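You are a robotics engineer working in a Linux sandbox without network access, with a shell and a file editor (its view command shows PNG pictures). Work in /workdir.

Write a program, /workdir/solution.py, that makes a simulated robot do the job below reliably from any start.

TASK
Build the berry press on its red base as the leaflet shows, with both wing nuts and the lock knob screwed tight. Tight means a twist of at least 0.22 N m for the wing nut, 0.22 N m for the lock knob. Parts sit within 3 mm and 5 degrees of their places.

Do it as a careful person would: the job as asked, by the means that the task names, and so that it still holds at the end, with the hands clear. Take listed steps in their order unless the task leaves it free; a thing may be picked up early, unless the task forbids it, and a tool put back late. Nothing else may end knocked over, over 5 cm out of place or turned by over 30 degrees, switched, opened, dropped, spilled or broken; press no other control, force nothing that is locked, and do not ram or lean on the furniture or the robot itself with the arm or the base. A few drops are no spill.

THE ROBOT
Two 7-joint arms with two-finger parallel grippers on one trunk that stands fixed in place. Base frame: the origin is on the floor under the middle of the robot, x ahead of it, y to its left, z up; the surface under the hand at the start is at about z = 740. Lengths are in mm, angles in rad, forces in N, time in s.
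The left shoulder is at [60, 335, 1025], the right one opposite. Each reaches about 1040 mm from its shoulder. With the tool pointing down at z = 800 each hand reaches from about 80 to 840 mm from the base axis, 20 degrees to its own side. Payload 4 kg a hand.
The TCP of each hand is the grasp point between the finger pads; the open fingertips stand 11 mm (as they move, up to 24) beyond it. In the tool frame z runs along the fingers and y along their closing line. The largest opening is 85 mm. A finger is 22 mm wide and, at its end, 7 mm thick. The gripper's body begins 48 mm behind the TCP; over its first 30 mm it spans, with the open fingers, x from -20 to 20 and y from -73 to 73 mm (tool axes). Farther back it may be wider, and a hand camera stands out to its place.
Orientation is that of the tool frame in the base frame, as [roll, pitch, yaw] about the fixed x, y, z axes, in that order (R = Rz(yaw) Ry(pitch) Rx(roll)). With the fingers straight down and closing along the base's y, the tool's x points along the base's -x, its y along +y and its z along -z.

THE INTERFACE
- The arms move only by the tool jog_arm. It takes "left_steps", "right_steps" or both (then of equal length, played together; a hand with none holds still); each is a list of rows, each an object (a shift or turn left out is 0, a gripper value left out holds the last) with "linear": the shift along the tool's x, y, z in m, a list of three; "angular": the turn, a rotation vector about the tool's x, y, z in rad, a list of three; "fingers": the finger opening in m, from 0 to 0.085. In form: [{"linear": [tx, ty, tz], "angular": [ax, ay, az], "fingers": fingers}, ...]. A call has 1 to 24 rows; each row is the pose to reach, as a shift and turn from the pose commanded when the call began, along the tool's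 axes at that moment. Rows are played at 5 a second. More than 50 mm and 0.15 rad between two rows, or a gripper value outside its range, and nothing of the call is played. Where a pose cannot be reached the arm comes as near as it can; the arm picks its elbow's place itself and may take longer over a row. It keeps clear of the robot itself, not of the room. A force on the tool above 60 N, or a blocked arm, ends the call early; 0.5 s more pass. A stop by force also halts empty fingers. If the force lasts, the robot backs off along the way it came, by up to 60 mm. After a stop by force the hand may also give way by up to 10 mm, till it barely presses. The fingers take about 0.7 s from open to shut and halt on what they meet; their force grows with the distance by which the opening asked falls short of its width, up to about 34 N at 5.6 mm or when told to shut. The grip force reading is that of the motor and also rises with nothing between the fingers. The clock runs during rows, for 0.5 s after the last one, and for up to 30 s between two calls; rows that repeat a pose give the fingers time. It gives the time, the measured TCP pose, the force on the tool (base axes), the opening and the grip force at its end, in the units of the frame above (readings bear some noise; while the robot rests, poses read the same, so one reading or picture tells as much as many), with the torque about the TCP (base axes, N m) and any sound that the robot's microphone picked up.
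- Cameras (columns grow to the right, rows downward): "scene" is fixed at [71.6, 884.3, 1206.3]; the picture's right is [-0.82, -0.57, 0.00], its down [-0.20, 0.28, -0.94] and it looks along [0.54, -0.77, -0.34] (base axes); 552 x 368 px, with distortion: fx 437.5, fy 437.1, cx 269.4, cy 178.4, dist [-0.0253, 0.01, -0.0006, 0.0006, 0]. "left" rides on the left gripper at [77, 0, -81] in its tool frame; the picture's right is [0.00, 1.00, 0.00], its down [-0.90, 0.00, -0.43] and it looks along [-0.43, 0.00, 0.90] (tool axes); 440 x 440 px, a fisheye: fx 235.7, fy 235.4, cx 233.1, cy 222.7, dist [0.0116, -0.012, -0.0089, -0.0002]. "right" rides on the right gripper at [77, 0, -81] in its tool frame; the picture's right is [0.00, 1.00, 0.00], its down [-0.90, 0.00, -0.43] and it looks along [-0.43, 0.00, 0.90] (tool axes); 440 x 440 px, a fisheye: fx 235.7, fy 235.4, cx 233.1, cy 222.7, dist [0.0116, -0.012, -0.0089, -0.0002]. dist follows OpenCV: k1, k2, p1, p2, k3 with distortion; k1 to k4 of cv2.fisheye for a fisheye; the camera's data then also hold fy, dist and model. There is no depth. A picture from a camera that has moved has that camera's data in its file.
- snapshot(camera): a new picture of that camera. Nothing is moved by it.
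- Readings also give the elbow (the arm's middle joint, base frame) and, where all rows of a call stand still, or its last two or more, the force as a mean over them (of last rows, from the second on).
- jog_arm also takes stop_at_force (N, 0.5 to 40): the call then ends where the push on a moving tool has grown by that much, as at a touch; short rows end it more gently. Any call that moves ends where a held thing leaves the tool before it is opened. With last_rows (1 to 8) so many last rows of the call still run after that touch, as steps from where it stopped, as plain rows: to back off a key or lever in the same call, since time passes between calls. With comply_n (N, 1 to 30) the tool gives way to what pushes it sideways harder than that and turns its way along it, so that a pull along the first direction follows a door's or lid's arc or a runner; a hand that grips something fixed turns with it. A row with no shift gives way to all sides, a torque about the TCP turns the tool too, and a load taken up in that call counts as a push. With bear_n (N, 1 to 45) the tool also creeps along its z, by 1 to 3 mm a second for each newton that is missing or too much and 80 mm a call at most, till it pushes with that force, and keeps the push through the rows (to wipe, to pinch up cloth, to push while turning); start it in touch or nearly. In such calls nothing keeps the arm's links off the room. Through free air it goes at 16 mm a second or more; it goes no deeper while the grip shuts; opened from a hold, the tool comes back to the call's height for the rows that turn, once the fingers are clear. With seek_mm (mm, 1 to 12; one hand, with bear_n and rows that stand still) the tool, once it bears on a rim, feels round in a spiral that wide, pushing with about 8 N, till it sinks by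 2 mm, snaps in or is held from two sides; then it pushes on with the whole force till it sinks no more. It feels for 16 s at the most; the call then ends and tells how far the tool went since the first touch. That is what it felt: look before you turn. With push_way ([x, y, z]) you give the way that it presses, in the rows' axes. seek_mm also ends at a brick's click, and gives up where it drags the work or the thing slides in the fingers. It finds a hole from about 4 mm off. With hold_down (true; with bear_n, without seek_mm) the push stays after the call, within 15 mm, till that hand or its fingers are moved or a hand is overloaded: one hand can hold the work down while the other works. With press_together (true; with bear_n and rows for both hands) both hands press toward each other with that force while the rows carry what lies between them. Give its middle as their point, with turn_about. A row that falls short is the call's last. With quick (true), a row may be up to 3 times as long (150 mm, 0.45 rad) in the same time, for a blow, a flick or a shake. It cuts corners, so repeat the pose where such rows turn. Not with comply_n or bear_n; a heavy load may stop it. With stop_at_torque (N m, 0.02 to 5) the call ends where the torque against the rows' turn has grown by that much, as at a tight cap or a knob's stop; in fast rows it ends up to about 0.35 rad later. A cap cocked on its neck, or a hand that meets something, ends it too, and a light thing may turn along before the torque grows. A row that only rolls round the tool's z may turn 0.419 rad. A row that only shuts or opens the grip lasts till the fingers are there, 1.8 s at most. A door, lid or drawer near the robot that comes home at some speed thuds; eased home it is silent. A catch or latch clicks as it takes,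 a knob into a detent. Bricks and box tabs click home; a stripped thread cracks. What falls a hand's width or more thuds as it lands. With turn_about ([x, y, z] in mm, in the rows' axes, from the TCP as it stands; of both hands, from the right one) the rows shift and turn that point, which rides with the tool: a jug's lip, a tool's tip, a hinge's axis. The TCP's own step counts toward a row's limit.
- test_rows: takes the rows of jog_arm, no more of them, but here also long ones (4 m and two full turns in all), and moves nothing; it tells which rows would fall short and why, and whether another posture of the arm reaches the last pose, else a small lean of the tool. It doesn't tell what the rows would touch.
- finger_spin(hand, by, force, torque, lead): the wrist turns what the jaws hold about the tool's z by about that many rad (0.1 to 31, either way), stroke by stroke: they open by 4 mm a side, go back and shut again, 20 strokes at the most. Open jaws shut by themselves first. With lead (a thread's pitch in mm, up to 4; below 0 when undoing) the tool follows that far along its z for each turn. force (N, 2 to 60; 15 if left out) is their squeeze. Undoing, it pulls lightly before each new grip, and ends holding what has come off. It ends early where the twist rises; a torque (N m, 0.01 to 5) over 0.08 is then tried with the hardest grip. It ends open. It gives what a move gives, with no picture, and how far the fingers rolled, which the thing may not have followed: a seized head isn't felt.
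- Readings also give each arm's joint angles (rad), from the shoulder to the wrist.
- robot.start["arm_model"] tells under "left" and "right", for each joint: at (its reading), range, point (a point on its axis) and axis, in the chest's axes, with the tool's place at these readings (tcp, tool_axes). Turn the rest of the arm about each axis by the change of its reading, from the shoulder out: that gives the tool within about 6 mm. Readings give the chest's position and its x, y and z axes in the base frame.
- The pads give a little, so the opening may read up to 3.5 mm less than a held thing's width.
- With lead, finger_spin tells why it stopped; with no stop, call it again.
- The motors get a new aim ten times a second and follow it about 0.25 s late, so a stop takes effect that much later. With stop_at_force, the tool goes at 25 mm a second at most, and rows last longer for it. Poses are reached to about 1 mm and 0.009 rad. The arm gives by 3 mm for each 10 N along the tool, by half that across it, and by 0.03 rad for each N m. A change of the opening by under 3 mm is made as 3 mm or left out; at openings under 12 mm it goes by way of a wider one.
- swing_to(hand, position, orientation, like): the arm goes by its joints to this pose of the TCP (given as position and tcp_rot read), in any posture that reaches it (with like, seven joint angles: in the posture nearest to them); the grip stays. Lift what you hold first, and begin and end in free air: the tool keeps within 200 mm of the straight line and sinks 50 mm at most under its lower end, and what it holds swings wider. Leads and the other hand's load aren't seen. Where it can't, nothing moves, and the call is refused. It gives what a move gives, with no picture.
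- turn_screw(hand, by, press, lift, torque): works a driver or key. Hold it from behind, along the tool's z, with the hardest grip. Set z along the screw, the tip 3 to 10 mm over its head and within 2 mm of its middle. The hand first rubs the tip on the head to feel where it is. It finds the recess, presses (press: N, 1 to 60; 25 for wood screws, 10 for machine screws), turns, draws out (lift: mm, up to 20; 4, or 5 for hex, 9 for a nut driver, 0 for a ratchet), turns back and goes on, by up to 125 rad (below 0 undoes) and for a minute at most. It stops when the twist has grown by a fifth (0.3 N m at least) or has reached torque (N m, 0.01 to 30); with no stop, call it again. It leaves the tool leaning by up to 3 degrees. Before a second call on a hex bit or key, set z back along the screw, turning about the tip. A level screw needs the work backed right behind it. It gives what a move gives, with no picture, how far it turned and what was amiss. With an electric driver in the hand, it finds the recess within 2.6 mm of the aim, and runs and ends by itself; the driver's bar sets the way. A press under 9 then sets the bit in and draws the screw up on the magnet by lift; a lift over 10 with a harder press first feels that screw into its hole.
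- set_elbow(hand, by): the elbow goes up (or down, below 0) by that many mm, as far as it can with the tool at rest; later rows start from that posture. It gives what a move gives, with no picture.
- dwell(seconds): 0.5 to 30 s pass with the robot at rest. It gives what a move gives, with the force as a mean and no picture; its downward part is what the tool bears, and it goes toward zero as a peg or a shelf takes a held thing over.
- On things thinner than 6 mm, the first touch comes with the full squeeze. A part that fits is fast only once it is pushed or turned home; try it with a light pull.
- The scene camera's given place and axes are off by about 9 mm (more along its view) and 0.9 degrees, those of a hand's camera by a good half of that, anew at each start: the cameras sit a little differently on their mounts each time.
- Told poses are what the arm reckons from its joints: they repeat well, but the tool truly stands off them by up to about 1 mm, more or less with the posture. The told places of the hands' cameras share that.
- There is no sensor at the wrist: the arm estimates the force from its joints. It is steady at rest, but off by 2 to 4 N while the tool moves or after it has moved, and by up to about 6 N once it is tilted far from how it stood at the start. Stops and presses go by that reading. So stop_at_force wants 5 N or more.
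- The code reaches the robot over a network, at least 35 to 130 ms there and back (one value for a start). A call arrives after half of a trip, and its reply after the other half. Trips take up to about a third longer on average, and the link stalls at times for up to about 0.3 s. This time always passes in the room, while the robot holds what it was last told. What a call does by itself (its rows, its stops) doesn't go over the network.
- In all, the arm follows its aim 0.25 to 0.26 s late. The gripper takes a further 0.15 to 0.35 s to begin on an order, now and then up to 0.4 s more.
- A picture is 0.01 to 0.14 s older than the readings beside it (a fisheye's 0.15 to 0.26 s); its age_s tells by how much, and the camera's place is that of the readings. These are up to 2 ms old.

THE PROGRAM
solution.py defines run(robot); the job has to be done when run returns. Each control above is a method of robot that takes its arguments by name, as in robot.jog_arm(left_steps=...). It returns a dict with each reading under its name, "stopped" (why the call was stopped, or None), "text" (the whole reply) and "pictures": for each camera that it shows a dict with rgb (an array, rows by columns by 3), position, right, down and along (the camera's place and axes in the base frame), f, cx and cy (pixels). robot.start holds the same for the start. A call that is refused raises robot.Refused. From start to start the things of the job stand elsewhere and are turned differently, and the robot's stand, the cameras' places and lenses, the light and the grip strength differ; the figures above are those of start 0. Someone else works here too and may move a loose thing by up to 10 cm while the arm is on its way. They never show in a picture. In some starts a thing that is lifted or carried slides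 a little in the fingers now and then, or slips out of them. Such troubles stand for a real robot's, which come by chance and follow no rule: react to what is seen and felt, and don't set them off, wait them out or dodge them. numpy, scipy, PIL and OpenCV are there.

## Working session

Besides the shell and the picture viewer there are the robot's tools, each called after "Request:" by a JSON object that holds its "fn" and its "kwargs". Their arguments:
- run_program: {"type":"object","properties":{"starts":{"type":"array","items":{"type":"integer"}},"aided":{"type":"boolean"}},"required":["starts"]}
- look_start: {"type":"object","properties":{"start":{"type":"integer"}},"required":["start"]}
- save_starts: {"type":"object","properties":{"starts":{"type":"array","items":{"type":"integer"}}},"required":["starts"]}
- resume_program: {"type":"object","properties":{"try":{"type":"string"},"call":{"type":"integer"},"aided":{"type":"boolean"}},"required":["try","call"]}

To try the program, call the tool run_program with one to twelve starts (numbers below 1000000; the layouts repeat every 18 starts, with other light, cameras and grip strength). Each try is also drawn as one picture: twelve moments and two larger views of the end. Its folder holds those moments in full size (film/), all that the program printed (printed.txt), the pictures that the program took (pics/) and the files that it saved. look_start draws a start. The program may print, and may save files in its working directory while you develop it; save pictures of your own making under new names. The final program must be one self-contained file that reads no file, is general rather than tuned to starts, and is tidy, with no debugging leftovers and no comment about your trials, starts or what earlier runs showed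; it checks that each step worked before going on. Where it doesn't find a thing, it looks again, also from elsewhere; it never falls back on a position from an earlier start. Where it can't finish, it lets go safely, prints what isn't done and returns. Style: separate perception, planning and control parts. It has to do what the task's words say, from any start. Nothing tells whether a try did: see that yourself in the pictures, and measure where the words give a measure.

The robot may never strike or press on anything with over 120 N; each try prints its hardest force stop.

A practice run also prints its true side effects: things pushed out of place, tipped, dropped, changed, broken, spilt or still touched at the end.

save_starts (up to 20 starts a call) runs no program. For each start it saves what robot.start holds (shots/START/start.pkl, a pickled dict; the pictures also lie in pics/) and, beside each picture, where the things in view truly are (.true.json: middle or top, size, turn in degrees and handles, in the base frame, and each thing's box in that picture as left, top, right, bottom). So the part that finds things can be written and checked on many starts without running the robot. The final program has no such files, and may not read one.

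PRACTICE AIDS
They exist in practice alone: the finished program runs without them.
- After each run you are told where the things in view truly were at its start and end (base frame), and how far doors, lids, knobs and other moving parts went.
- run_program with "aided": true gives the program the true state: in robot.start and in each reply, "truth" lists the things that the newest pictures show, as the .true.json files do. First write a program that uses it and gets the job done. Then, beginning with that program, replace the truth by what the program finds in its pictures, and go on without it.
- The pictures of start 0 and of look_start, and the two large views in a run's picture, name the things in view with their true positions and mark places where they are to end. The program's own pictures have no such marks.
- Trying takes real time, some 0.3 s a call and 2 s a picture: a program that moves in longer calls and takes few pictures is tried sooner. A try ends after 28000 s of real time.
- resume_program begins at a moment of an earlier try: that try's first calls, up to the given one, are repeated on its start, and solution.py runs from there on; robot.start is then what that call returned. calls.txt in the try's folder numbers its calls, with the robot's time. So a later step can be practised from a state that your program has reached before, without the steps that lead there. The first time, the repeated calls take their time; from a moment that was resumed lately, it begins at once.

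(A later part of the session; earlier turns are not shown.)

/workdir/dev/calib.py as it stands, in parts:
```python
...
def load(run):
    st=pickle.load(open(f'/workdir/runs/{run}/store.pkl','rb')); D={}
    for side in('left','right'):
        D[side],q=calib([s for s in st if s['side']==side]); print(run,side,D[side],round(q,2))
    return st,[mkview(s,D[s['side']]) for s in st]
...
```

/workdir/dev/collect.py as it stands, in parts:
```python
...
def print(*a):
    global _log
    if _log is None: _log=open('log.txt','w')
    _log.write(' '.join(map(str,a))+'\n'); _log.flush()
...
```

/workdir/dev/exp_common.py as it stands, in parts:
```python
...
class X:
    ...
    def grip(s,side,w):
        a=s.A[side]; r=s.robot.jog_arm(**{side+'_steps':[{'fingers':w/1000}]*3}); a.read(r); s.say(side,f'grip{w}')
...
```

```bash
cd /workdir; cat dev/base.py dev/exp_common.py dev/elbow.py dev/tablefind.py dev/collect.py dev/sheet.py
```

```text
import numpy as np, cv2, time, pickle, json
from scipy.spatial.transform import Rotation as Rot
def unit(v):
    v=np.asarray(v,float); return v/np.linalg.norm(v)
def frame(z,x):
    z=unit(z); x=np.asarray(x,float); x=unit(x-z*(x@z)); return np.column_stack([x,np.cross(z,x),z])
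def down(yaw=0):
    return Rot.from_euler('z',yaw).as_matrix()@np.diag([-1.,1,-1])
CAM_P=np.array([77.,0,-81]); CAM_A=unit([-0.43,0,0.9028])
class Arm:
    def __init__(s,robot,side):
        s.robot=robot; s.side=side; s.read(robot.start); s.p=s.mp.copy(); s.R=s.mR.copy()
    def read(s,r):
        s.last=r
        s.mp=np.array(r[s.side+'_position'],float); s.mR=Rot.from_euler('xyz',r[s.side+'_tcp_rot']).as_matrix()
    def rows(s,poses,f=None):
        out=[]
        for p,R in poses:
            row={'linear':list(map(float,s.R.T@(p-s.p)/1000)),'angular':list(map(float,Rot.from_matrix(s.R.T@R).as_rotvec()))}
            if f is not None: row['fingers']=f/1000
            out.append(row)
        return out
    def go(s,p,R=None,f=None,step=45,ang=0.14,**kw):
        p=np.array(p,float); R=s.R if R is None else R
        rv=Rot.from_matrix(s.R.T@R).as_rotvec()
        n=int(max(1,np.ceil(np.linalg.norm(p-s.p)/step),np.ceil(np.linalg.norm(rv)/ang)))
        poses=[(s.p+(p-s.p)*k/n,s.R@Rot.from_rotvec(rv*k/n).as_matrix()) for k in range(1,n+1)]
        for i in range(0,n,24):
            ch=poses[i:i+24]
            r=s.robot.jog_arm(**{s.side+'_steps':s.rows(ch,f)},**kw)
            s.read(r); s.p,s.R=ch[-1]
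            if r['stopped']:
                print('stopped',r['stopped']); s.p=s.mp.copy(); s.R=s.mR.copy(); break
        return r
    def swing(s,p,R,**kw):
        r=s.robot.swing_to(hand=s.side,position=list(map(float,p)),orientation=list(map(float,Rot.from_matrix(R).as_euler('xyz'))),**kw)
        s.read(r); s.p=np.array(p,float); s.R=R; return r
    def campose(s,cam,target,up):
        a=unit(np.array(target,float)-cam); u=np.array(up,float); d=-unit(u-a*(u@a)); r=np.cross(d,a)
        Ct=np.column_stack([[0,1,0],np.cross(CAM_A,[0,1,0]),CAM_A])
        R=np.column_stack([r,d,a])@Ct.T
        return np.array(cam,float)-R@CAM_P,R
def rodr(a,th):
    K=np.array([[0,-a[2],a[1]],[a[2],0,-a[0]],[-a[1],a[0],0]])
    return np.eye(3)+np.sin(th)[:,None,None]*K+(1-np.cos(th))[:,None,None]*(K@K)
class Kin:
    def __init__(s,start,side):
        m=start['arm_model'][side]; C=np.array(start['chest axes'],float).T; c=np.array(start['chest position'],float)
        s.q0=np.array(m['at']); s.lim=np.array(m['range']); s.pt=np.array(m['point'])@C.T+c
        s.ax=np.array([unit(a) for a in m['axis']])@C.T; s.tcp=C@m['tcp']+c
        u,_,vt=np.linalg.svd(C@np.array(m['tool_axes']).T); s.R0=u@vt
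    def fk(s,q):
        q=np.atleast_2d(q); n=len(q); R=np.tile(np.eye(3),(n,1,1)); t=np.zeros((n,3)); P=np.zeros((n,7,3)); A=np.zeros((n,7,3))
        for i in range(7):
            P[:,i]=R@s.pt[i]+t; A[:,i]=R@s.ax[i]
            R=R@rodr(s.ax[i],q[:,i]-s.q0[i]); t=P[:,i]-R@s.pt[i]
        return R@s.tcp+t,R@s.R0,P,A
    def ik(s,p,R,q,iters=40):
        q=np.array(np.broadcast_to(q,(len(p),7)))
        for _ in range(iters):
            tp,tR,P,A=s.fk(q)
            e=np.hstack([(p-tp)/300,Rot.from_matrix(R@tR.transpose(0,2,1)).as_rotvec()])
            J=np.concatenate([np.cross(A,tp[:,None]-P)/300,A],2).transpose(0,2,1)
            dq=(J.transpose(0,2,1)@np.linalg.solve(J@J.transpose(0,2,1)+0.002*np.eye(6),e[...,None]))[...,0]
            dq*=np.minimum(1,0.4/np.maximum(1e-9,np.abs(dq).max(1)))[:,None]
            q=np.clip(q+dq,s.lim[:,0]+.03,s.lim[:,1]-.03)
        return q,np.linalg.norm(e,axis=1)
def save_pic(r,arm,name,store):
    pic=r['pictures'][arm.side]; store.append(dict(name=name,side=arm.side,pic=pic,p=arm.mp.copy(),R=arm.mR.copy(),q=arm.last[arm.side+'_joint angles'],w=arm.last[arm.side+'_gripper_width'],truth=r.get('truth')))
import os
_log=None
def log(*a):
    global _log
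    if _log is None: _log=open('log.txt','w')
    _log.write(' '.join(map(str,a))+'\n'); _log.flush()
np.set_printoptions(suppress=True,precision=2,linewidth=200)
Z=np.array([0,0,1.])
def rot(a,th): return Rot.from_rotvec(unit(a)*th).as_matrix()
def dirz(deg): return np.array([np.cos(np.radians(deg)),np.sin(np.radians(deg)),0])
class X:
    def __init__(s,robot):
        s.robot=robot; s.A={k:Arm(robot,k) for k in('left','right')}; s.K={k:Kin(robot.start,k) for k in s.A}; s.store=[]; s.truth={}
        s.T=robot.start['truth']; s.qlog=[]
        for k in s.A: save_pic(robot.start,s.A[k],'start',s.store)
    def find(s,name,near=None):
        c=[t for t in s.T if name in t['name']]
        if near is not None: c.sort(key=lambda t:np.linalg.norm(np.array(t['centre'][:2])-near[:2]))
        return c[0]
    def q(s,side): return np.array(s.A[side].last[side+'_joint angles'])
    def solve(s,side,p,R):
        K=s.K[side]; w=p-R[:,2]*310
        az=np.arctan2(*(w-K.pt[1])[1::-1])*(-1 if side=='left' else 1)
        seeds=np.array([[az-.2,.5,-.2,1.3,q5,1.0,q7] for q5 in(-1.2,0,1.2) for q7 in(-2.2,0,2.2)]+[s.q(side)])
        q,e=K.ik(np.tile(p,(len(seeds),1)),np.tile(R,(len(seeds),1,1)),seeds,60)
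        c=np.abs(q-s.q(side)).sum(1)+3*np.abs(q[:,2])+1000*e
        return q[c.argmin()],e[c.argmin()]
    def move(s,side,p,R,lift=0):
        a=s.A[side]; p=np.array(p,float); q,e=s.solve(side,p,R)
        if e>.02: log('NO IK',side,p,e); return False
        q0=s.q(side); t=np.linspace(0,1,200); P,Rs,_,_=s.K[side].fk(q0+t[:,None]*(q-q0))
        P+=(a.p-P[0])*(1-t[:,None])+(p-P[-1])*t[:,None]; P[:,2]=np.maximum(P[:,2],a.p[2]+t*(p[2]-a.p[2]))+lift*np.sin(np.pi*t)
        if Rot.from_matrix(Rs[0]@a.R.T).magnitude()>.025: a.R=a.R
        d=np.maximum(np.linalg.norm(np.diff(P,axis=0),axis=1)/40,Rot.from_matrix(Rs[1:]@Rs[:-1].transpose(0,2,1)).magnitude()/.1).cumsum(); n=int(np.ceil(d[-1]))
        idx=np.minimum(np.searchsorted(d,np.arange(1,n+1)*d[-1]/n)+1,199); poses=[(P[i],Rs[i]) for i in idx]+[(p,R)]
        for i in range(0,len(poses),24):
            ch=poses[i:i+24]; r=s.robot.jog_arm(**{side+'_steps':a.rows(ch)}); a.read(r); a.p,a.R=ch[-1]
            if r['stopped']: log('STOP',r['stopped']); a.p=a.mp.copy(); a.R=a.mR.copy(); break
        err=np.linalg.norm(a.mp-p)
        log('move',side,p,'plan',q,'got',s.q(side),'err',round(err,1),r['time_s']); s.qlog.append((side,q0,poses,s.q(side)))
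        if err>8:
            log(r['text'][:300])
            try: a.swing(p,R,like=list(map(float,q)))
            except s.robot.Refused as ex: log('refused',ex); return False
        return True
    def say(s,side,name,r=None):
        a=s.A[side]; r=r or a.last
        log(name,'t',r['time_s'],'p',a.mp,'cmd',a.p,'F',r[side+'_contact_force'],'M',r[side+'_moment'],'w',r[side+'_gripper_width'],r[side+'_grasp_force'],'stop',r['stopped'],{k:v for k,v in r.items() if not k.startswith(('left_','right_','chest')) and k not in('text','pictures','truth','stopped','time_s') and 'allow a turn' not in k})
    def go(s,side,p,R=None,name='go',**kw):
        a=s.A[side]; a.go(p,R,**kw); s.say(side,name); return a.last
    def grip(s,side,w):
        a=s.A[side]; r=s.robot.jog_arm(**{side+'_steps':[{'fingers':w/1000}]*3}); a.read(r); s.say(side,f'grip{w}')
    def wait(s,t=.6):
        r=s.robot.dwell(seconds=t)
        for a in s.A.values(): a.read(r)
    def snap(s,side,name):
        s.wait(); r=s.robot.snapshot(camera=side); save_pic(r,s.A[side],name,s.store)
        o=s.A['left' if side=='right' else 'right']; s.store[-1].update(op=o.mp.copy(),oR=o.mR.copy(),ow=o.last[o.side+'_gripper_width'])
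        s.now=r.get('truth'); s.save(); return s.now
    def tr(s,name,near=None):
        c=[t for t in s.now if name in t['name']]
        if near is not None: c.sort(key=lambda t:np.linalg.norm(np.array(t['centre'])-near))
        if c: log('   truth',{k:c[0][k] for k in('name','centre','yaw','tilt','foot_top_z')}); return c[0]
    def look(s,side,cam,target,up,name,via=None):
        p,R=s.A[side].campose(np.array(cam,float),target,up)
        if s.move(side,p,R): return s.snap(side,name)
    def pick(s,side,p,R,w=70,up=110,close=0):
        p=np.array(p,float); s.grip(side,w); s.move(side,p+Z*up,R); s.snap(side,'pre'); s.go(side,p+Z*25); s.go(side,p,stop_at_force=15); s.snap(side,'at'); s.grip(side,close); s.go(side,p+Z*up); s.snap(side,'lifted')
    def save(s): pickle.dump(s.store,open('store.pkl','wb')); pickle.dump(s.qlog,open('qlog.pkl','wb'))
import sys,glob,pickle; sys.path.insert(0,'/workdir/dev')
from base import *
np.set_printoptions(suppress=True,precision=2,linewidth=200)
st=pickle.load(open('/workdir/shots/0/start.pkl','rb')); K={s:Kin(st,s) for s in('left','right')}
L=[m for f in sorted(glob.glob('/workdir/runs/007*/qlog.pkl')) for m in pickle.load(open(f,'rb'))]
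L=[m for m in L if np.linalg.norm(K[m[0]].fk(m[3])[0][0]-m[2][-1][0])<8]
seen=set(); L2=[]
for m in L:
    k=(m[0],)+tuple(np.round(m[1],1))+tuple(np.round(m[3],1))
    if k not in seen: seen.add(k); L2.append(m)
L=L2
def sim(m,W,g,rest):
    k=K[m[0]]; q=m[1][None].copy()
    for p,R in m[2]:
        for it in range(3):
            tp,tR,P,A=k.fk(q); e=np.r_[(p-tp[0])/1000,Rot.from_matrix(R@tR[0].T).as_rotvec()]
            J=np.concatenate([np.cross(A[0],tp-P[0])/1000,A[0]],1).T; Ji=(W[:,None]*J.T)@np.linalg.inv((J*W)@J.T+1e-5*np.eye(6))
            q=q+Ji@e*(.5 if it==0 else 1)+(np.eye(7)-Ji@J)@(g*(rest[m[0]]-q[0]))/3
    return q[0]
def swivel(side,q):
    _,_,P,_=K[side].fk(q); S,E,Wr=P[0,1],P[0,3],P[0,5]; u=unit(Wr-S); up=unit(np.array([0,0,1])-u*u[2]); l=np.cross(up,u); e=E-S
    return np.arctan2(e@l,e@up)*(1 if side=='left' else -1)
if __name__=='__main__':
    rest={s:K[s].q0 for s in K}; print(len(L))
    for m in L[:45]:
        q=sim(m,np.ones(7),0,rest); print(m[0][0],len(m[2]),m[1],m[3],'sw %.2f -> %.2f minnorm %.2f'%(swivel(m[0],m[1]),swivel(m[0],m[3]),swivel(m[0],q)))
def find_table(views):
    res=8.; G=grid(-500,1500,-1500,1500,res)
    wood=np.zeros(G.shape[:2],np.float32); red=wood.copy(); seen=wood.copy()
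    for v in views:
        hsv=cv2.cvtColor(cv2.GaussianBlur(v.rgb,(0,0),.8),cv2.COLOR_RGB2HSV).astype(np.float32); h,s,b=hsv[...,0]*2,hsv[...,1]/255,hsv[...,2]
        warm=(h>22)&(h<55)&(s>.17)&(b>40)
        w=warm&(b>0.72*np.percentile(b[warm],92))
        r=((h<14)|(h>335))&(s>.25)&(b>45)
        ok=b>45
        if v.fish:
            ok[290:]=False
        m=v.warp(G,np.dstack([w&ok,r&ok,ok]).astype(np.float32))*(((G-v.o)@v.C[:,2])>0)[...,None]
        wood+=m[...,0]; red+=m[...,1]; seen+=m[...,2]
    wood=(2*wood-seen+red)/np.maximum(seen,1); red=red/np.maximum(seen,1)
    best=(-1e9,)
    k=grid(-800,800,-800,800,res)[...,:2]-res/2
    def tryyaw(yaw):
        v=k@[np.cos(yaw),np.sin(yaw)]; u=k@[-np.sin(yaw),np.cos(yaw)]
        inside=(abs(v)<350)&(abs(u)<600); strip=inside&(abs(u)>555); rim=(abs(v)<410)&(abs(u)<660)&~inside; core=(abs(v)<290)&(abs(u)<495)
        sc=cv2.filter2D(wood,-1,((inside&~strip)*1.-core*.7-rim*1.).astype(np.float32),borderType=0)+cv2.filter2D(red,-1,(strip*4.).astype(np.float32),borderType=0)
        i=np.unravel_index(sc.argmax(),sc.shape); return sc[i],G[i][0],G[i][1],yaw
    best=max(tryyaw(y) for y in np.radians(np.arange(-88,90,4)))
    best=max(tryyaw(best[3]+y) for y in np.radians(np.arange(-3,3.1,.5)))
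    return best
import numpy as np, cv2, time, pickle, json
from scipy.spatial.transform import Rotation as Rot
def unit(v):
    v=np.asarray(v,float); return v/np.linalg.norm(v)
def frame(z,x):
    z=unit(z); x=np.asarray(x,float); x=unit(x-z*(x@z)); return np.column_stack([x,np.cross(z,x),z])
def down(yaw=0):
    return Rot.from_euler('z',yaw).as_matrix()@np.diag([-1.,1,-1])
CAM_P=np.array([77.,0,-81]); CAM_A=unit([-0.43,0,0.9028])
class Arm:
    def __init__(s,robot,side):
        s.robot=robot; s.side=side; s.read(robot.start); s.p=s.mp.copy(); s.R=s.mR.copy()
    def read(s,r):
        s.last=r
        s.mp=np.array(r[s.side+'_position'],float); s.mR=Rot.from_euler('xyz',r[s.side+'_tcp_rot']).as_matrix()
    def rows(s,poses,f=None):
        out=[]
        for p,R in poses:
            row={'linear':list(map(float,s.R.T@(p-s.p)/1000)),'angular':list(map(float,Rot.from_matrix(s.R.T@R).as_rotvec()))}
            if f is not None: row['fingers']=f/1000
            out.append(row)
        return out
    def go(s,p,R=None,f=None,step=45,ang=0.14,**kw):
        p=np.array(p,float); R=s.R if R is None else R
        rv=Rot.from_matrix(s.R.T@R).as_rotvec()
        n=int(max(1,np.ceil(np.linalg.norm(p-s.p)/step),np.ceil(np.linalg.norm(rv)/ang)))
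        poses=[(s.p+(p-s.p)*k/n,s.R@Rot.from_rotvec(rv*k/n).as_matrix()) for k in range(1,n+1)]
        for i in range(0,n,24):
            ch=poses[i:i+24]
            r=s.robot.jog_arm(**{s.side+'_steps':s.rows(ch,f)},**kw)
            s.read(r); s.p,s.R=ch[-1]
            if r['stopped']:
                print('stopped',r['stopped']); s.p=s.mp.copy(); s.R=s.mR.copy(); break
        return r
    def swing(s,p,R,**kw):
        r=s.robot.swing_to(hand=s.side,position=list(map(float,p)),orientation=list(map(float,Rot.from_matrix(R).as_euler('xyz'))),**kw)
        s.read(r); s.p=np.array(p,float); s.R=R; return r
    def campose(s,cam,target,up):
        a=unit(np.array(target,float)-cam); u=np.array(up,float); d=-unit(u-a*(u@a)); r=np.cross(d,a)
        Ct=np.column_stack([[0,1,0],np.cross(CAM_A,[0,1,0]),CAM_A])
        R=np.column_stack([r,d,a])@Ct.T
        return np.array(cam,float)-R@CAM_P,R
def rodr(a,th):
    K=np.array([[0,-a[2],a[1]],[a[2],0,-a[0]],[-a[1],a[0],0]])
    return np.eye(3)+np.sin(th)[:,None,None]*K+(1-np.cos(th))[:,None,None]*(K@K)
class Kin:
    def __init__(s,start,side):
        m=start['arm_model'][side]; C=np.array(start['chest axes'],float).T; c=np.array(start['chest position'],float)
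        s.q0=np.array(m['at']); s.lim=np.array(m['range']); s.pt=np.array(m['point'])@C.T+c
        s.ax=np.array([unit(a) for a in m['axis']])@C.T; s.tcp=C@m['tcp']+c
        u,_,vt=np.linalg.svd(C@np.array(m['tool_axes']).T); s.R0=u@vt
    def fk(s,q):
        q=np.atleast_2d(q); n=len(q); R=np.tile(np.eye(3),(n,1,1)); t=np.zeros((n,3)); P=np.zeros((n,7,3)); A=np.zeros((n,7,3))
        for i in range(7):
            P[:,i]=R@s.pt[i]+t; A[:,i]=R@s.ax[i]
            R=R@rodr(s.ax[i],q[:,i]-s.q0[i]); t=P[:,i]-R@s.pt[i]
        return R@s.tcp+t,R@s.R0,P,A
    def ik(s,p,R,q,iters=40):
        q=np.array(np.broadcast_to(q,(len(p),7)))
        for _ in range(iters):
            tp,tR,P,A=s.fk(q)
            e=np.hstack([(p-tp)/300,Rot.from_matrix(R@tR.transpose(0,2,1)).as_rotvec()])
            J=np.concatenate([np.cross(A,tp[:,None]-P)/300,A],2).transpose(0,2,1)
            dq=(J.transpose(0,2,1)@np.linalg.solve(J@J.transpose(0,2,1)+0.002*np.eye(6),e[...,None]))[...,0]
            dq*=np.minimum(1,0.4/np.maximum(1e-9,np.abs(dq).max(1)))[:,None]
            q=np.clip(q+dq,s.lim[:,0]+.03,s.lim[:,1]-.03)
        return q,np.linalg.norm(e,axis=1)
def save_pic(r,arm,name,store):
    pic=r['pictures'][arm.side]; store.append(dict(name=name,side=arm.side,pic=pic,p=arm.mp.copy(),R=arm.mR.copy(),q=arm.last[arm.side+'_joint angles'],w=arm.last[arm.side+'_gripper_width'],truth=r.get('truth')))
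import numpy as np, cv2
class View:
    def __init__(s,pic,C=None,o=None):
        s.rgb=pic['rgb']; s.f=np.array([pic['f'],pic['fy']]); s.c=np.array([pic['cx'],pic['cy']]); s.k=np.array(pic['dist']); s.fish=pic['model']=='fisheye'
        if C is None:
            u,_,vt=np.linalg.svd(np.column_stack([pic['right'],pic['down'],pic['along']])); C=u@vt; o=np.array(pic['position'],float)
        s.C=C; s.o=o
    def proj(s,P):
        X=(np.asarray(P)-s.o)@s.C
        r=np.hypot(X[...,0],X[...,1])+1e-9
        if s.fish:
            t=np.arctan2(r,X[...,2]); t2=np.minimum(t,1.2)**2; k=s.k
            d=t*(1+t2*(k[0]+t2*(k[1]+t2*(k[2]+t2*k[3]))))
            return X[...,:2]*(d/r)[...,None]*s.f+s.c
        z=np.maximum(X[...,2],1e-3); x=X[...,0]/z; y=X[...,1]/z; r2=np.minimum(x*x+y*y,2); k=s.k
        g=1+r2*(k[0]+r2*(k[1]+r2*k[4]))
        return np.stack([x*g+2*k[2]*x*y+k[3]*(r2+2*x*x),y*g+k[2]*(r2+2*y*y)+2*k[3]*x*y],-1)*s.f+s.c
    def rays(s,uv):
        m=(np.asarray(uv,float)-s.c)/s.f; d=np.linalg.norm(m,axis=-1)+1e-9; t=d.copy(); k=s.k
        for _ in range(6):
            t2=t*t; t=d/(1+t2*(k[0]+t2*(k[1]+t2*(k[2]+t2*k[3]))))
        return np.concatenate([m*(np.sin(t)/d)[...,None],np.cos(t)[...,None]],-1)@s.C.T
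    def warp(s,P,img=None):
        uv=s.proj(P).astype(np.float32)
        return cv2.remap(s.rgb if img is None else img,uv[...,0],uv[...,1],cv2.INTER_LINEAR)
def grid(x0,x1,y0,y1,res,z=740):
    xs=np.arange(x1,x0,-res); ys=np.arange(y1,y0,-res)
    X,Y=np.meshgrid(xs,ys,indexing='ij'); return np.stack([X,Y,np.full_like(X,z)],-1).astype(float)
def find_table(views):
    res=8.; G=grid(-500,1500,-1500,1500,res)
    wood=np.zeros(G.shape[:2],np.float32); red=wood.copy(); seen=wood.copy()
    for v in views:
        hsv=cv2.cvtColor(cv2.GaussianBlur(v.rgb,(0,0),.8),cv2.COLOR_RGB2HSV).astype(np.float32); h,s,b=hsv[...,0]*2,hsv[...,1]/255,hsv[...,2]
        warm=(h>22)&(h<55)&(s>.17)&(b>40)
        w=warm&(b>0.72*np.percentile(b[warm],92))
        r=((h<14)|(h>335))&(s>.25)&(b>45)
        ok=b>45
        if v.fish:
            ok[290:]=False
        m=v.warp(G,np.dstack([w&ok,r&ok,ok]).astype(np.float32))*(((G-v.o)@v.C[:,2])>0)[...,None]
        wood+=m[...,0]; red+=m[...,1]; seen+=m[...,2]
    wood=(2*wood-seen+red)/np.maximum(seen,1); red=red/np.maximum(seen,1)
    best=(-1e9,)
    k=grid(-800,800,-800,800,res)[...,:2]-res/2
    def tryyaw(yaw):
        v=k@[np.cos(yaw),np.sin(yaw)]; u=k@[-np.sin(yaw),np.cos(yaw)]
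        inside=(abs(v)<350)&(abs(u)<600); strip=inside&(abs(u)>555); rim=(abs(v)<410)&(abs(u)<660)&~inside; core=(abs(v)<290)&(abs(u)<495)
        sc=cv2.filter2D(wood,-1,((inside&~strip)*1.-core*.7-rim*1.).astype(np.float32),borderType=0)+cv2.filter2D(red,-1,(strip*4.).astype(np.float32),borderType=0)
        i=np.unravel_index(sc.argmax(),sc.shape); return sc[i],G[i][0],G[i][1],yaw
    best=max(tryyaw(y) for y in np.radians(np.arange(-88,90,4)))
    best=max(tryyaw(best[3]+y) for y in np.radians(np.arange(-3,3.1,.5)))
    return best
_log=None
def print(*a):
    global _log
    if _log is None: _log=open('log.txt','w')
    _log.write(' '.join(map(str,a))+'\n'); _log.flush()
def run(robot):
    t0=time.time()
    A={s:Arm(robot,s) for s in('left','right')}; K={s:Kin(robot.start,s) for s in A}
    _,x,y,yaw=find_table([View(p) for p in robot.start['pictures'].values()])
    V=np.array([np.cos(yaw),np.sin(yaw),0]); U=np.array([-np.sin(yaw),np.cos(yaw),0]); O=np.array([x,y,740])
    store=[]
    for s in A: save_pic(robot.start,A[s],'start',store)
    def pose(side,cam,roll=0):
        S=K[side].pt[1]; d=unit((cam-S)*[1,1,0])
        for tilt in np.radians([20,28,36,44,52]):
            z=d*np.sin(tilt)+[0,0,-np.cos(tilt)]; R=frame(z,d)@Rot.from_euler('z',roll).as_matrix(); p=cam-R@CAM_P
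            if np.linalg.norm(p-R[:,2]*310-S)<705: return p,R
    def visit(side,pr,name):
        a=A[side]; p,R=pr
        az=np.arctan2(*(p-K[side].pt[1])[1::-1])*(-1 if side=='left' else 1)
        seed=np.array([az-.3,.5,-.3,1.3,.2,1.0,0])
        q,e=K[side].ik(p[None],R[None],seed); q=q[0]
        if e[0]>.02: print('no ik',name); return
        if np.abs(q-a.last[side+'_joint angles']).max()>1.5:
            try: a.swing(p,R,like=list(map(float,q)))
            except robot.Refused as ex: print(name,'refused',ex); return
        else: a.go(p,R)
        a.read(robot.dwell(seconds=0.6))
        save_pic(robot.snapshot(camera=side),a,name,store); print(side,name,a.mp,np.round(q,2),a.last[side+'_joint angles'],a.last['time_s'],round(time.time()-t0,1))
    def park(side):
        a=A[side]; sg=1 if side=='left' else -1
        p=np.array([330,sg*340,1080.]); a.go(p,frame([0,0,-1],a.R[:,0]))
    park('right')
    for side in A:
        sg=1 if side=='left' else -1
        us=[450,225,0,-225,-430][::sg]
        for j,(v,order) in enumerate(((-190,us),(60,us[::-1]))):
            for u in order:
                cam=O+V*v+U*u+[0,0,365]
                if sg*cam[1]<-100 and np.linalg.norm(cam-K[side].pt[1])>np.linalg.norm(cam-K['left' if sg<0 else 'right'].pt[1]): continue
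                pr=pose(side,cam)
                if pr is not None: visit(side,pr,f's{v}_{u}')
        us=[u for u in us if np.linalg.norm((O+V*-150+U*u-K[side].pt[1])[:2])<620]
        if us:
            for roll in (1.4,-1.4):
                pr=pose(side,O+V*-150+U*us[len(us)//2]+[0,0,365],roll)
                if pr is not None: visit(side,pr,f'roll{roll}')
        park(side)
    pickle.dump(store,open('store.pkl','wb')); pickle.dump((x,y,yaw),open('table.pkl','wb'))
import pickle,sys,cv2,numpy as np
def sheet(ims,cols,scale,out,labels=None):
    ims=[cv2.resize(i,None,fx=scale,fy=scale,interpolation=cv2.INTER_CUBIC) for i in ims]
    if labels:
        for i,l in zip(ims,labels): cv2.putText(i,str(l),(5,22),0,0.7,(0,255,255),2)
    while len(ims)%cols: ims.append(np.zeros_like(ims[0]))
    cv2.imwrite(out,np.vstack([np.hstack(ims[i:i+cols]) for i in range(0,len(ims),cols)]))
if __name__=='__main__':
    st=pickle.load(open(sys.argv[1],'rb')); idx=eval(sys.argv[2]); cols=int(sys.argv[3]); sc=float(sys.argv[4]); crop=eval(sys.argv[5]) if len(sys.argv)>5 else (0,0,440,440)
    sheet([st[i]['pic']['rgb'][crop[1]:crop[3],crop[0]:crop[2],::-1] for i in idx],cols,sc,'/workdir/view/a.png',[f"{i} {st[i]['name']}" for i in idx])
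```

```bash
cd /workdir; python3 - <<'E'
import pickle,json,numpy as np
np.set_printoptions(suppress=True,precision=2,linewidth=200)
G=pickle.load(open('dev/grip.pkl','rb')); print(G.keys()); print(np.delete(G['seg'],8,0).reshape(-1,6)); print(G['C0'],G['o0'])
for k,v in list(G['D'].items())[:8]: print(k,v)
s=pickle.load(open('shots/0/start.pkl','rb')); print(s.keys()); print(s['arm_model']); print({k:(v if k!='rgb' else v.shape) for k,v in s['pictures']['left'].items()})
E
ls shots/0 shots/0/pics; python3 -c "
import json
d=json.load(open('/workdir/shots/0/pics/000_scene.true.json'))
for t in (d if isinstance(d,list) else d.get('things',d)): print(t)
"
```

```text
dict_keys(['seg', 'C0', 'o0', 'D'])
[[  8.98 -48.67   9.74   8.61 -44.75   9.78]
 [  3.08 -43.3   12.18  -9.84 -43.47  12.43]
 [-13.01 -43.48   6.42 -12.99 -43.43 -23.51]
 [  9.33 -44.89   3.1    9.29 -44.91  -0.3 ]
 [  5.07 -57.07  -3.06   5.46 -56.9  -22.69]
 [  5.55 -66.94 -32.54   5.6  -62.05 -30.77]
 [ 10.42 -74.77 -42.83  10.76 -72.39 -58.59]
 [ 10.6  -71.14 -34.5   10.65 -69.44 -34.16]
 [ 15.65 -39.83 -55.76  15.79 -31.72 -65.22]
 [-13.4  -62.26 -44.49 -13.51 -59.91 -63.26]
 [  6.24 -22.41 -53.11   6.42 -20.51 -51.61]
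 [  6.26 -19.08 -50.66   6.1  -16.32 -49.43]
 [  8.55 -13.67 -48.18   8.63  -7.7  -48.24]
 [  8.64  -4.81 -49.1    8.74  -0.34 -50.33]]
[[ 0.   -0.9  -0.43]
 [ 1.    0.    0.  ]
 [ 0.   -0.43  0.9 ]] [ 77.   0. -81.]
4_start0left [-1.01 -6.34  0.55  1.13 -1.74 -0.62]
4_start0right [-2.23  1.78  7.78  0.15  1.84 -0.16]
4_start1left [ 2.13  3.18 -0.76  2.36 -0.24 -3.32]
4_start1right [-1.93 -0.77  3.66 -2.17  0.61 -1.02]
_start10right [ -1.97   7.47 -12.95   0.31  -2.11   0.23]
4_start6left [ 1.16 -1.19 -9.98  0.25  1.25 -0.23]
4_start6right [-0.1   4.81 -5.39 -1.24  2.42 -1.  ]
_start11left [-0.35  1.7  -1.52  1.1  -2.13  0.26]
dict_keys(['stopped', 'text', 'time_s', 'left_position', 'left_tcp_rot', 'left_contact_force', 'left_moment', 'left_gripper_width', 'left_grasp_force', 'left_joint angles', 'left_elbow', 'right_position', 'right_tcp_rot', 'right_contact_force', 'right_moment', 'right_gripper_width', 'right_grasp_force', 'right_joint angles', 'right_elbow', 'chest position', 'chest axes', 'pictures', 'arm_model'])
{'left': {'at': [0.01134, 0.20822, -0.46391, 1.43641, 0.09198, 1.51983, 2.66931], 'range': [[-3.05433, 3.05433], [-2.19911, 2.19911], [-3.05433, 3.05433], [0.03491, 2.53073], [-3.05433, 3.05433], [-2.04204, 2.04204], [-3.05433, 3.05433]], 'point': [[60.0, 330.0, -128.4], [60.1, 335.4, 0.0], [103.6, 341.3, 205.8], [144.2, 335.1, 412.3], [326.8, 234.9, 402.0], [421.0, 186.7, 396.5], [420.7, 186.5, 229.0]], 'axis': [[0.0, 0.0, -1.0], [0.0114, 0.9999, 0.0], [0.2066, -0.0024, 0.9784], [0.4479, 0.8893, -0.0925], [0.8897, -0.4536, -0.0521], [0.4541, 0.8909, -0.0007], [-0.0014, -0.0001, -1.0]], 'slides': [False, False, False, False, False, False, False], 'tcp': [420.5, 186.5, 87.0], 'tool_axes': [[-1.0, -0.0009, 0.0014], [-0.0009, 1.0, -0.0001], [-0.0014, -0.0001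, -1.0]]}, 'right': {'at': [-0.50213, 0.31119, -1.13499, 1.51687, 0.2796, 1.49261, 2.5028], 'range': [[-3.05433, 3.05433], [-2.19911, 2.19911], [-3.05433, 3.05433], [0.03491, 2.53073], [-3.05433, 3.05433], [-2.04204, 2.04204], [-3.05433, 3.05433]], 'point': [[60.0, -330.0, -128.4], [57.4, -334.7, 0.0], [110.8, -371.3, 200.3], [163.8, -397.3, 402.3], [327.4, -268.8, 387.9], [412.2, -205.9, 379.6], [411.9, -205.4, 212.2]], 'axis': [[0.0, 0.0, 1.0], [0.4813, 0.8766, 0.0], [-0.2684, 0.1474, -0.952], [-0.5533, 0.7854, 0.2776], [-0.8019, -0.5924, 0.0778], [-0.594, 0.8044, 0.0025], [0.0012, -0.0022, 1.0]], 'slides': [False, False, False, False, False, False, False], 'tcp': [411.8, -205.1, 70.1], 'tool_axes': [[-1.0, 0.0027, 0.0012], [0.0027, 1.0, 0.0022], [-0.0012, 0.0022, -1.0]]}}
{'position': array([ 342.7,  185.2, 1193.8]), 'right': array([0., 1., 0.]), 'down': array([ 0.9 , -0.  ,  0.43]), 'along': array([ 0.43,  0.  , -0.9 ]), 'f': 235.7, 'cx': 233.1, 'cy': 222.7, 'fy': 235.4, 'dist': array([ 0.01, -0.01, -0.01, -0.  ]), 'model': 'fisheye', 'age_s': 0.216, 'rgb': (440, 440, 3)}
shots/0:
pics
start.pkl

shots/0/pics:
000_left.json
000_left.png
000_left.true.json
000_right.json
000_right.png
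000_right.true.json
000_scene.json
000_scene.png
000_scene.true.json
{'name': 'berry press base', 'centre': [619.0, 12.0, 849.0], 'size': [244.0, 197.0, 218.0], 'yaw': -88.0, 'tilt': 0, 'foot_top_z': [740.0, 958.0], 'box': [246, 124, 327, 233]}
{'name': 'oak stave', 'centre': [621.0, 186.0, 746.0], 'size': [12.0, 36.0, 115.0], 'yaw': 109.0, 'tilt': 90, 'foot_top_z': [740.0, 752.0], 'box': [232, 224, 264, 250]}
{'name': 'oak stave', 'centre': [579.0, 440.0, 746.0], 'size': [12.0, 36.0, 115.0], 'yaw': 46.0, 'tilt': 90, 'foot_top_z': [740.0, 752.0], 'box': [150, 277, 204, 320]}
{'name': 'oak stave', 'centre': [458.0, 90.0, 746.0], 'size': [12.0, 36.0, 115.0], 'yaw': -40.0, 'tilt': 90, 'foot_top_z': [740.0, 752.0], 'box': [313, 228, 354, 257]}
{'name': 'oak stave', 'centre': [780.0, 59.0, 746.0], 'size': [12.0, 36.0, 115.0], 'yaw': 141.0, 'tilt': 90, 'foot_top_z': [740.0, 752.0], 'box': [213, 195, 249, 214]}
{'name': 'oak stave', 'centre': [660.0, 478.0, 797.0], 'size': [12.0, 36.0, 115.0], 'yaw': -85.0, 'tilt': 0, 'foot_top_z': [740.0, 855.0], 'box': [117, 235, 142, 297]}
{'name': 'oak stave', 'centre': [728.0, 406.0, 751.0], 'size': [12.0, 36.0, 115.0], 'yaw': -90.0, 'tilt': 87, 'foot_top_z': [740.0, 763.0], 'box': [137, 243, 156, 280]}
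{'name': 'oak stave', 'centre': [823.0, 217.0, 746.0], 'size': [12.0, 36.0, 115.0], 'yaw': 47.0, 'tilt': 90, 'foot_top_z': [740.0, 752.0], 'box': [154, 209, 198, 231]}
{'name': 'oak stave', 'centre': [888.0, 409.0, 746.0], 'size': [12.0, 36.0, 115.0], 'yaw': -43.0, 'tilt': 90, 'foot_top_z': [740.0, 752.0], 'box': [82, 228, 103, 257]}
{'name': 'basket hoop', 'centre': [514.0, 274.0, 751.0], 'size': [145.0, 145.0, 23.0], 'yaw': -76.0, 'tilt': 0, 'foot_top_z': [740.0, 763.0], 'box': [227, 244, 300, 293]}
{'name': 'sieve sleeve', 'centre': [767.0, -182.0, 802.0], 'size': [93.0, 93.0, 125.0], 'yaw': 173.0, 'tilt': 0, 'foot_top_z': [740.0, 865.0], 'box': [269, 140, 300, 183]}
{'name': 'wooden plunger', 'centre': [833.0, -309.0, 804.0], 'size': [84.0, 84.0, 128.0], 'yaw': -80.0, 'tilt': 0, 'foot_top_z': [740.0, 868.0], 'box': [285, 131, 301, 170]}
{'name': 'press crossbar', 'centre': [516.0, -371.0, 789.0], 'size': [242.0, 30.0, 99.0], 'yaw': 71.0, 'tilt': 0, 'foot_top_z': [740.0, 839.0], 'box': [355, 153, 414, 187]}
{'name': 'press handle', 'centre': [628.0, -238.0, 749.0], 'size': [135.0, 23.0, 19.0], 'yaw': -82.0, 'tilt': 0, 'foot_top_z': [740.0, 759.0], 'box': [323, 176, 342, 193]}
{'name': 'wing nut', 'centre': [725.0, -383.0, 749.0], 'size': [44.0, 19.0, 25.0], 'yaw': 160.0, 'tilt': 90, 'foot_top_z': [740.0, 759.0], 'box': [321, 163, 332, 169]}
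{'name': 'wing nut', 'centre': [755.0, -456.0, 749.0], 'size': [44.0, 19.0, 25.0], 'yaw': 52.0, 'tilt': 90, 'foot_top_z': [740.0, 759.0], 'box': [323, 158, 335, 163]}
```

View /workdir/start0/pics/000_scene.png

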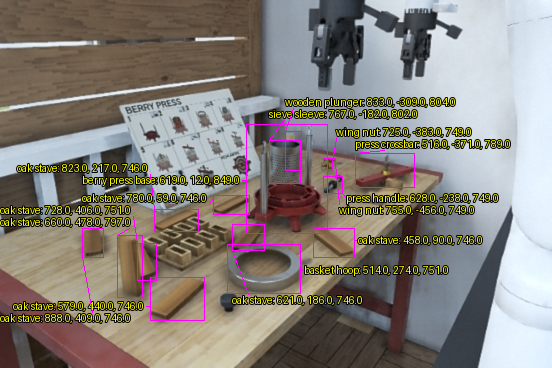

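```bash
cd /workdir; python3 - <<'E'
import pickle,json,glob,numpy as np
for s in range(18):
    T={}
    for f in glob.glob(f'shots/{s}/pics/*.true.json'):
        d=json.load(open(f))
        for t in (d if isinstance(d,list) else d.get('things',d)): T[(t['name'],tuple(t['centre']))]=t
    out=[]
    for (n,c),t in sorted(T.items()):
        out.append(f"{n.split()[-1][:3]}({c[0]:.0f},{c[1]:.0f},{c[2]-740:.0f}" + (f" t{t['tilt']}" if t['tilt'] not in (0,90) or (n.split()[-1] not in('stave','nut') and t['tilt']) else '')+(f" y{t['yaw']:.0f}" if 'base' in n else '')+")")
    print(s,' '.join(out))
E
python3 dev/sheet.py runs/004_start0/store.pkl "range(0,12)" 4 0.9
```

```text
0 hoo(514,274,11) bas(619,12,109 y-88) sta(458,90,6) sta(579,440,6) sta(621,186,6) sta(660,478,57) sta(728,406,11 t87) sta(780,59,6) sta(823,217,6) sta(888,409,6) cro(516,-371,49) han(628,-238,9) sle(767,-182,62) nut(725,-383,9) nut(755,-456,9) plu(833,-309,64)
1 hoo(527,283,11) bas(628,1,109 y0) sta(430,110,6) sta(466,455,6) sta(558,229,29) sta(592,162,6) sta(593,418,6) sta(623,539,6) sta(775,441,6) sta(785,186,6) cro(470,-217,57 t11) han(604,-235,9) sle(751,-161,62) nut(589,-379,9) nut(727,-352,9) plu(839,-323,64)
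2 hoo(520,270,11) bas(614,20,109 y-90) sta(406,127,6) sta(419,325,6) sta(475,144,6) sta(489,454,6) sta(493,374,6) sta(592,420,6) sta(625,568,6) sta(831,389,6) cro(452,-395,57 t11) han(620,-199,9) sle(783,-80,62) nut(541,-339,9) nut(613,-329,9) plu(763,-339,64)
3 hoo(507,198,11) bas(613,-30,109 y-90) sta(439,43,6) sta(487,-27,6) sta(490,353,6) sta(604,462,6) sta(659,135,11 t88) sta(740,-47,6) sta(754,46,6) sta(850,302,6) cro(493,-312,59) han(582,-241,9) sle(869,-280,62) nut(640,-314,9) nut(700,-237,9) plu(720,-406,64)
4 hoo(502,182,11) bas(659,-104,109 y-95) sta(439,24,6) sta(488,403,6) sta(584,389,6) sta(656,322,6) sta(696,76,6) sta(755,41,6) sta(771,362,6) sta(832,199,6) cro(449,-269,52 t9) han(554,-585,9) sle(643,-334,62) nut(546,-355,9) nut(781,-359,9) plu(558,-484,64)
5 hoo(497,269,11) bas(574,-16,109 y177) sta(583,330,20 t78) sta(618,182,6) sta(632,448,6) sta(699,173,6) sta(723,117,6) sta(744,42,6) sta(746,-102,6) sta(876,248,6) cro(449,-275,59) han(631,-214,9) sle(762,-242,62) nut(536,-332,9) nut(655,-336,9) plu(666,-468,64)
6 hoo(521,159,11) bas(664,-64,109 y15) sta(542,457,6) sta(554,164,23 t108) sta(623,320,57) sta(718,372,6) sta(756,341,14 t83) sta(813,179,18 t100) sta(830,160,6) sta(851,290,6) cro(459,-246,53 t9) han(592,-300,9) sle(721,-288,62) nut(540,-493,9) nut(726,-500,9) plu(778,-413,64)
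7 hoo(512,312,11) bas(614,70,109 y-90) sta(433,185,6) sta(457,549,6) sta(560,416,18) sta(649,521,6) sta(702,509,6) sta(743,228,11) sta(760,219,20 t79) sta(800,49,6) cro(518,-232,59) han(813,-186,9) sle(710,-144,62) nut(446,-27,9) nut(583,-196,9) plu(699,-288,64)
8 hoo(570,320,11) bas(663,70,109 y-90) sta(480,499,6) sta(488,424,57) sta(489,175,6) sta(672,241,6) sta(672,331,57) sta(723,515,6) sta(827,489,6) sta(841,-82,6) cro(717,-370,49) han(514,18,9) sle(680,-157,62) nut(581,-146,9) nut(600,-294,9) plu(919,-238,64)
9 hoo(468,294,11) bas(675,88,109 y-179) sta(490,480,6) sta(491,55,6) sta(558,409,6) sta(577,547,6) sta(612,443,6) sta(653,400,57) sta(757,279,38) sta(844,311,6) cro(475,-253,59) han(549,-163,9) sle(662,-196,62) nut(486,-88,9) nut(699,-86,9) plu(632,-372,64)
10 hoo(577,-253,11) bas(429,-514,109 y-43) sta(466,-332,6) sta(604,-348,6) sta(646,-563,6) sta(680,-91,6) sta(774,-272,11) sta(798,-506,6) sta(880,-241,57) sta(907,-383,6) cro(125,-777,15 t90) han(562,-673,9) sle(365,-716,62) nut(193,-893,9) nut(465,-810,9) plu(383,-903,64)
11 hoo(498,161,11) bas(675,-90,109 y-86) sta(472,280,6) sta(477,346,6) sta(579,333,6) sta(615,244,6) sta(620,88,6) sta(657,319,12) sta(786,231,28 t65) sta(859,317,6) cro(414,-413,49) han(531,-123,9) sle(789,-339,62) nut(400,-152,9) nut(635,-264,9) plu(556,-562,64)
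12 hoo(500,375,11) bas(705,143,109 y178) sta(491,237,6) sta(526,615,6) sta(638,535,6) sta(672,496,12 t88) sta(712,212,6) sta(780,483,11) sta(819,377,11 t95) sta(849,502,6) cro(524,-295,49) han(594,-64,9) sle(496,89,62) nut(517,-43,9) nut(587,-352,9) plu(765,-68,64)
13 hoo(533,188,11) bas(613,-30,109 y-90) sta(414,237,6) sta(441,318,6) sta(483,439,6) sta(501,391,6) sta(664,456,6) sta(688,132,6) sta(752,14,6) sta(806,124,6) cro(442,-103,49) han(767,-138,9) sle(700,-302,62) nut(542,-195,9) nut(610,-477,9) plu(768,-458,64)
14 hoo(529,199,11) bas(627,-90,109 y-89) sta(464,443,6) sta(473,-59,6) sta(556,83,6) sta(586,381,6) sta(671,67,6) sta(718,322,6) sta(816,148,6) sta(840,294,6) cro(384,-271,15 t90) han(663,-566,9) sle(713,-286,62) nut(659,-397,9) nut(786,-96,9) plu(782,-432,64)
15 hoo(520,270,11) bas(614,20,109 y-90) sta(419,138,6) sta(496,378,6) sta(556,41,6) sta(603,420,6) sta(647,165,6) sta(711,462,6) sta(729,182,57) sta(804,191,6) cro(495,-387,54 t10) han(714,-206,9) sle(893,-284,62) nut(627,-315,9) nut(777,68,9) plu(703,-441,64)
16 hoo(110,730,11) bas(482,465,109 y-104) sta(207,831,6) sta(223,517,6) sta(312,609,6) sta(324,933,6) sta(465,924,6) sta(547,644,6) sta(550,803,6) sta(610,661,6) cro(654,196,52 t33) han(694,286,9) sle(741,384,62) nut(815,218,9) nut(865,129,9) plu(949,391,64)
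17 hoo(501,213,11) bas(528,-10,109 y-88) sta(500,437,6) sta(567,337,6) sta(648,372,13 t86) sta(676,137,6) sta(689,18,18) sta(699,14,6) sta(809,150,6) sta(848,373,6) cro(521,-314,49) han(799,4,9) sle(755,-197,62) nut(542,-551,9) nut(750,-372,9) plu(775,-469,64)
```

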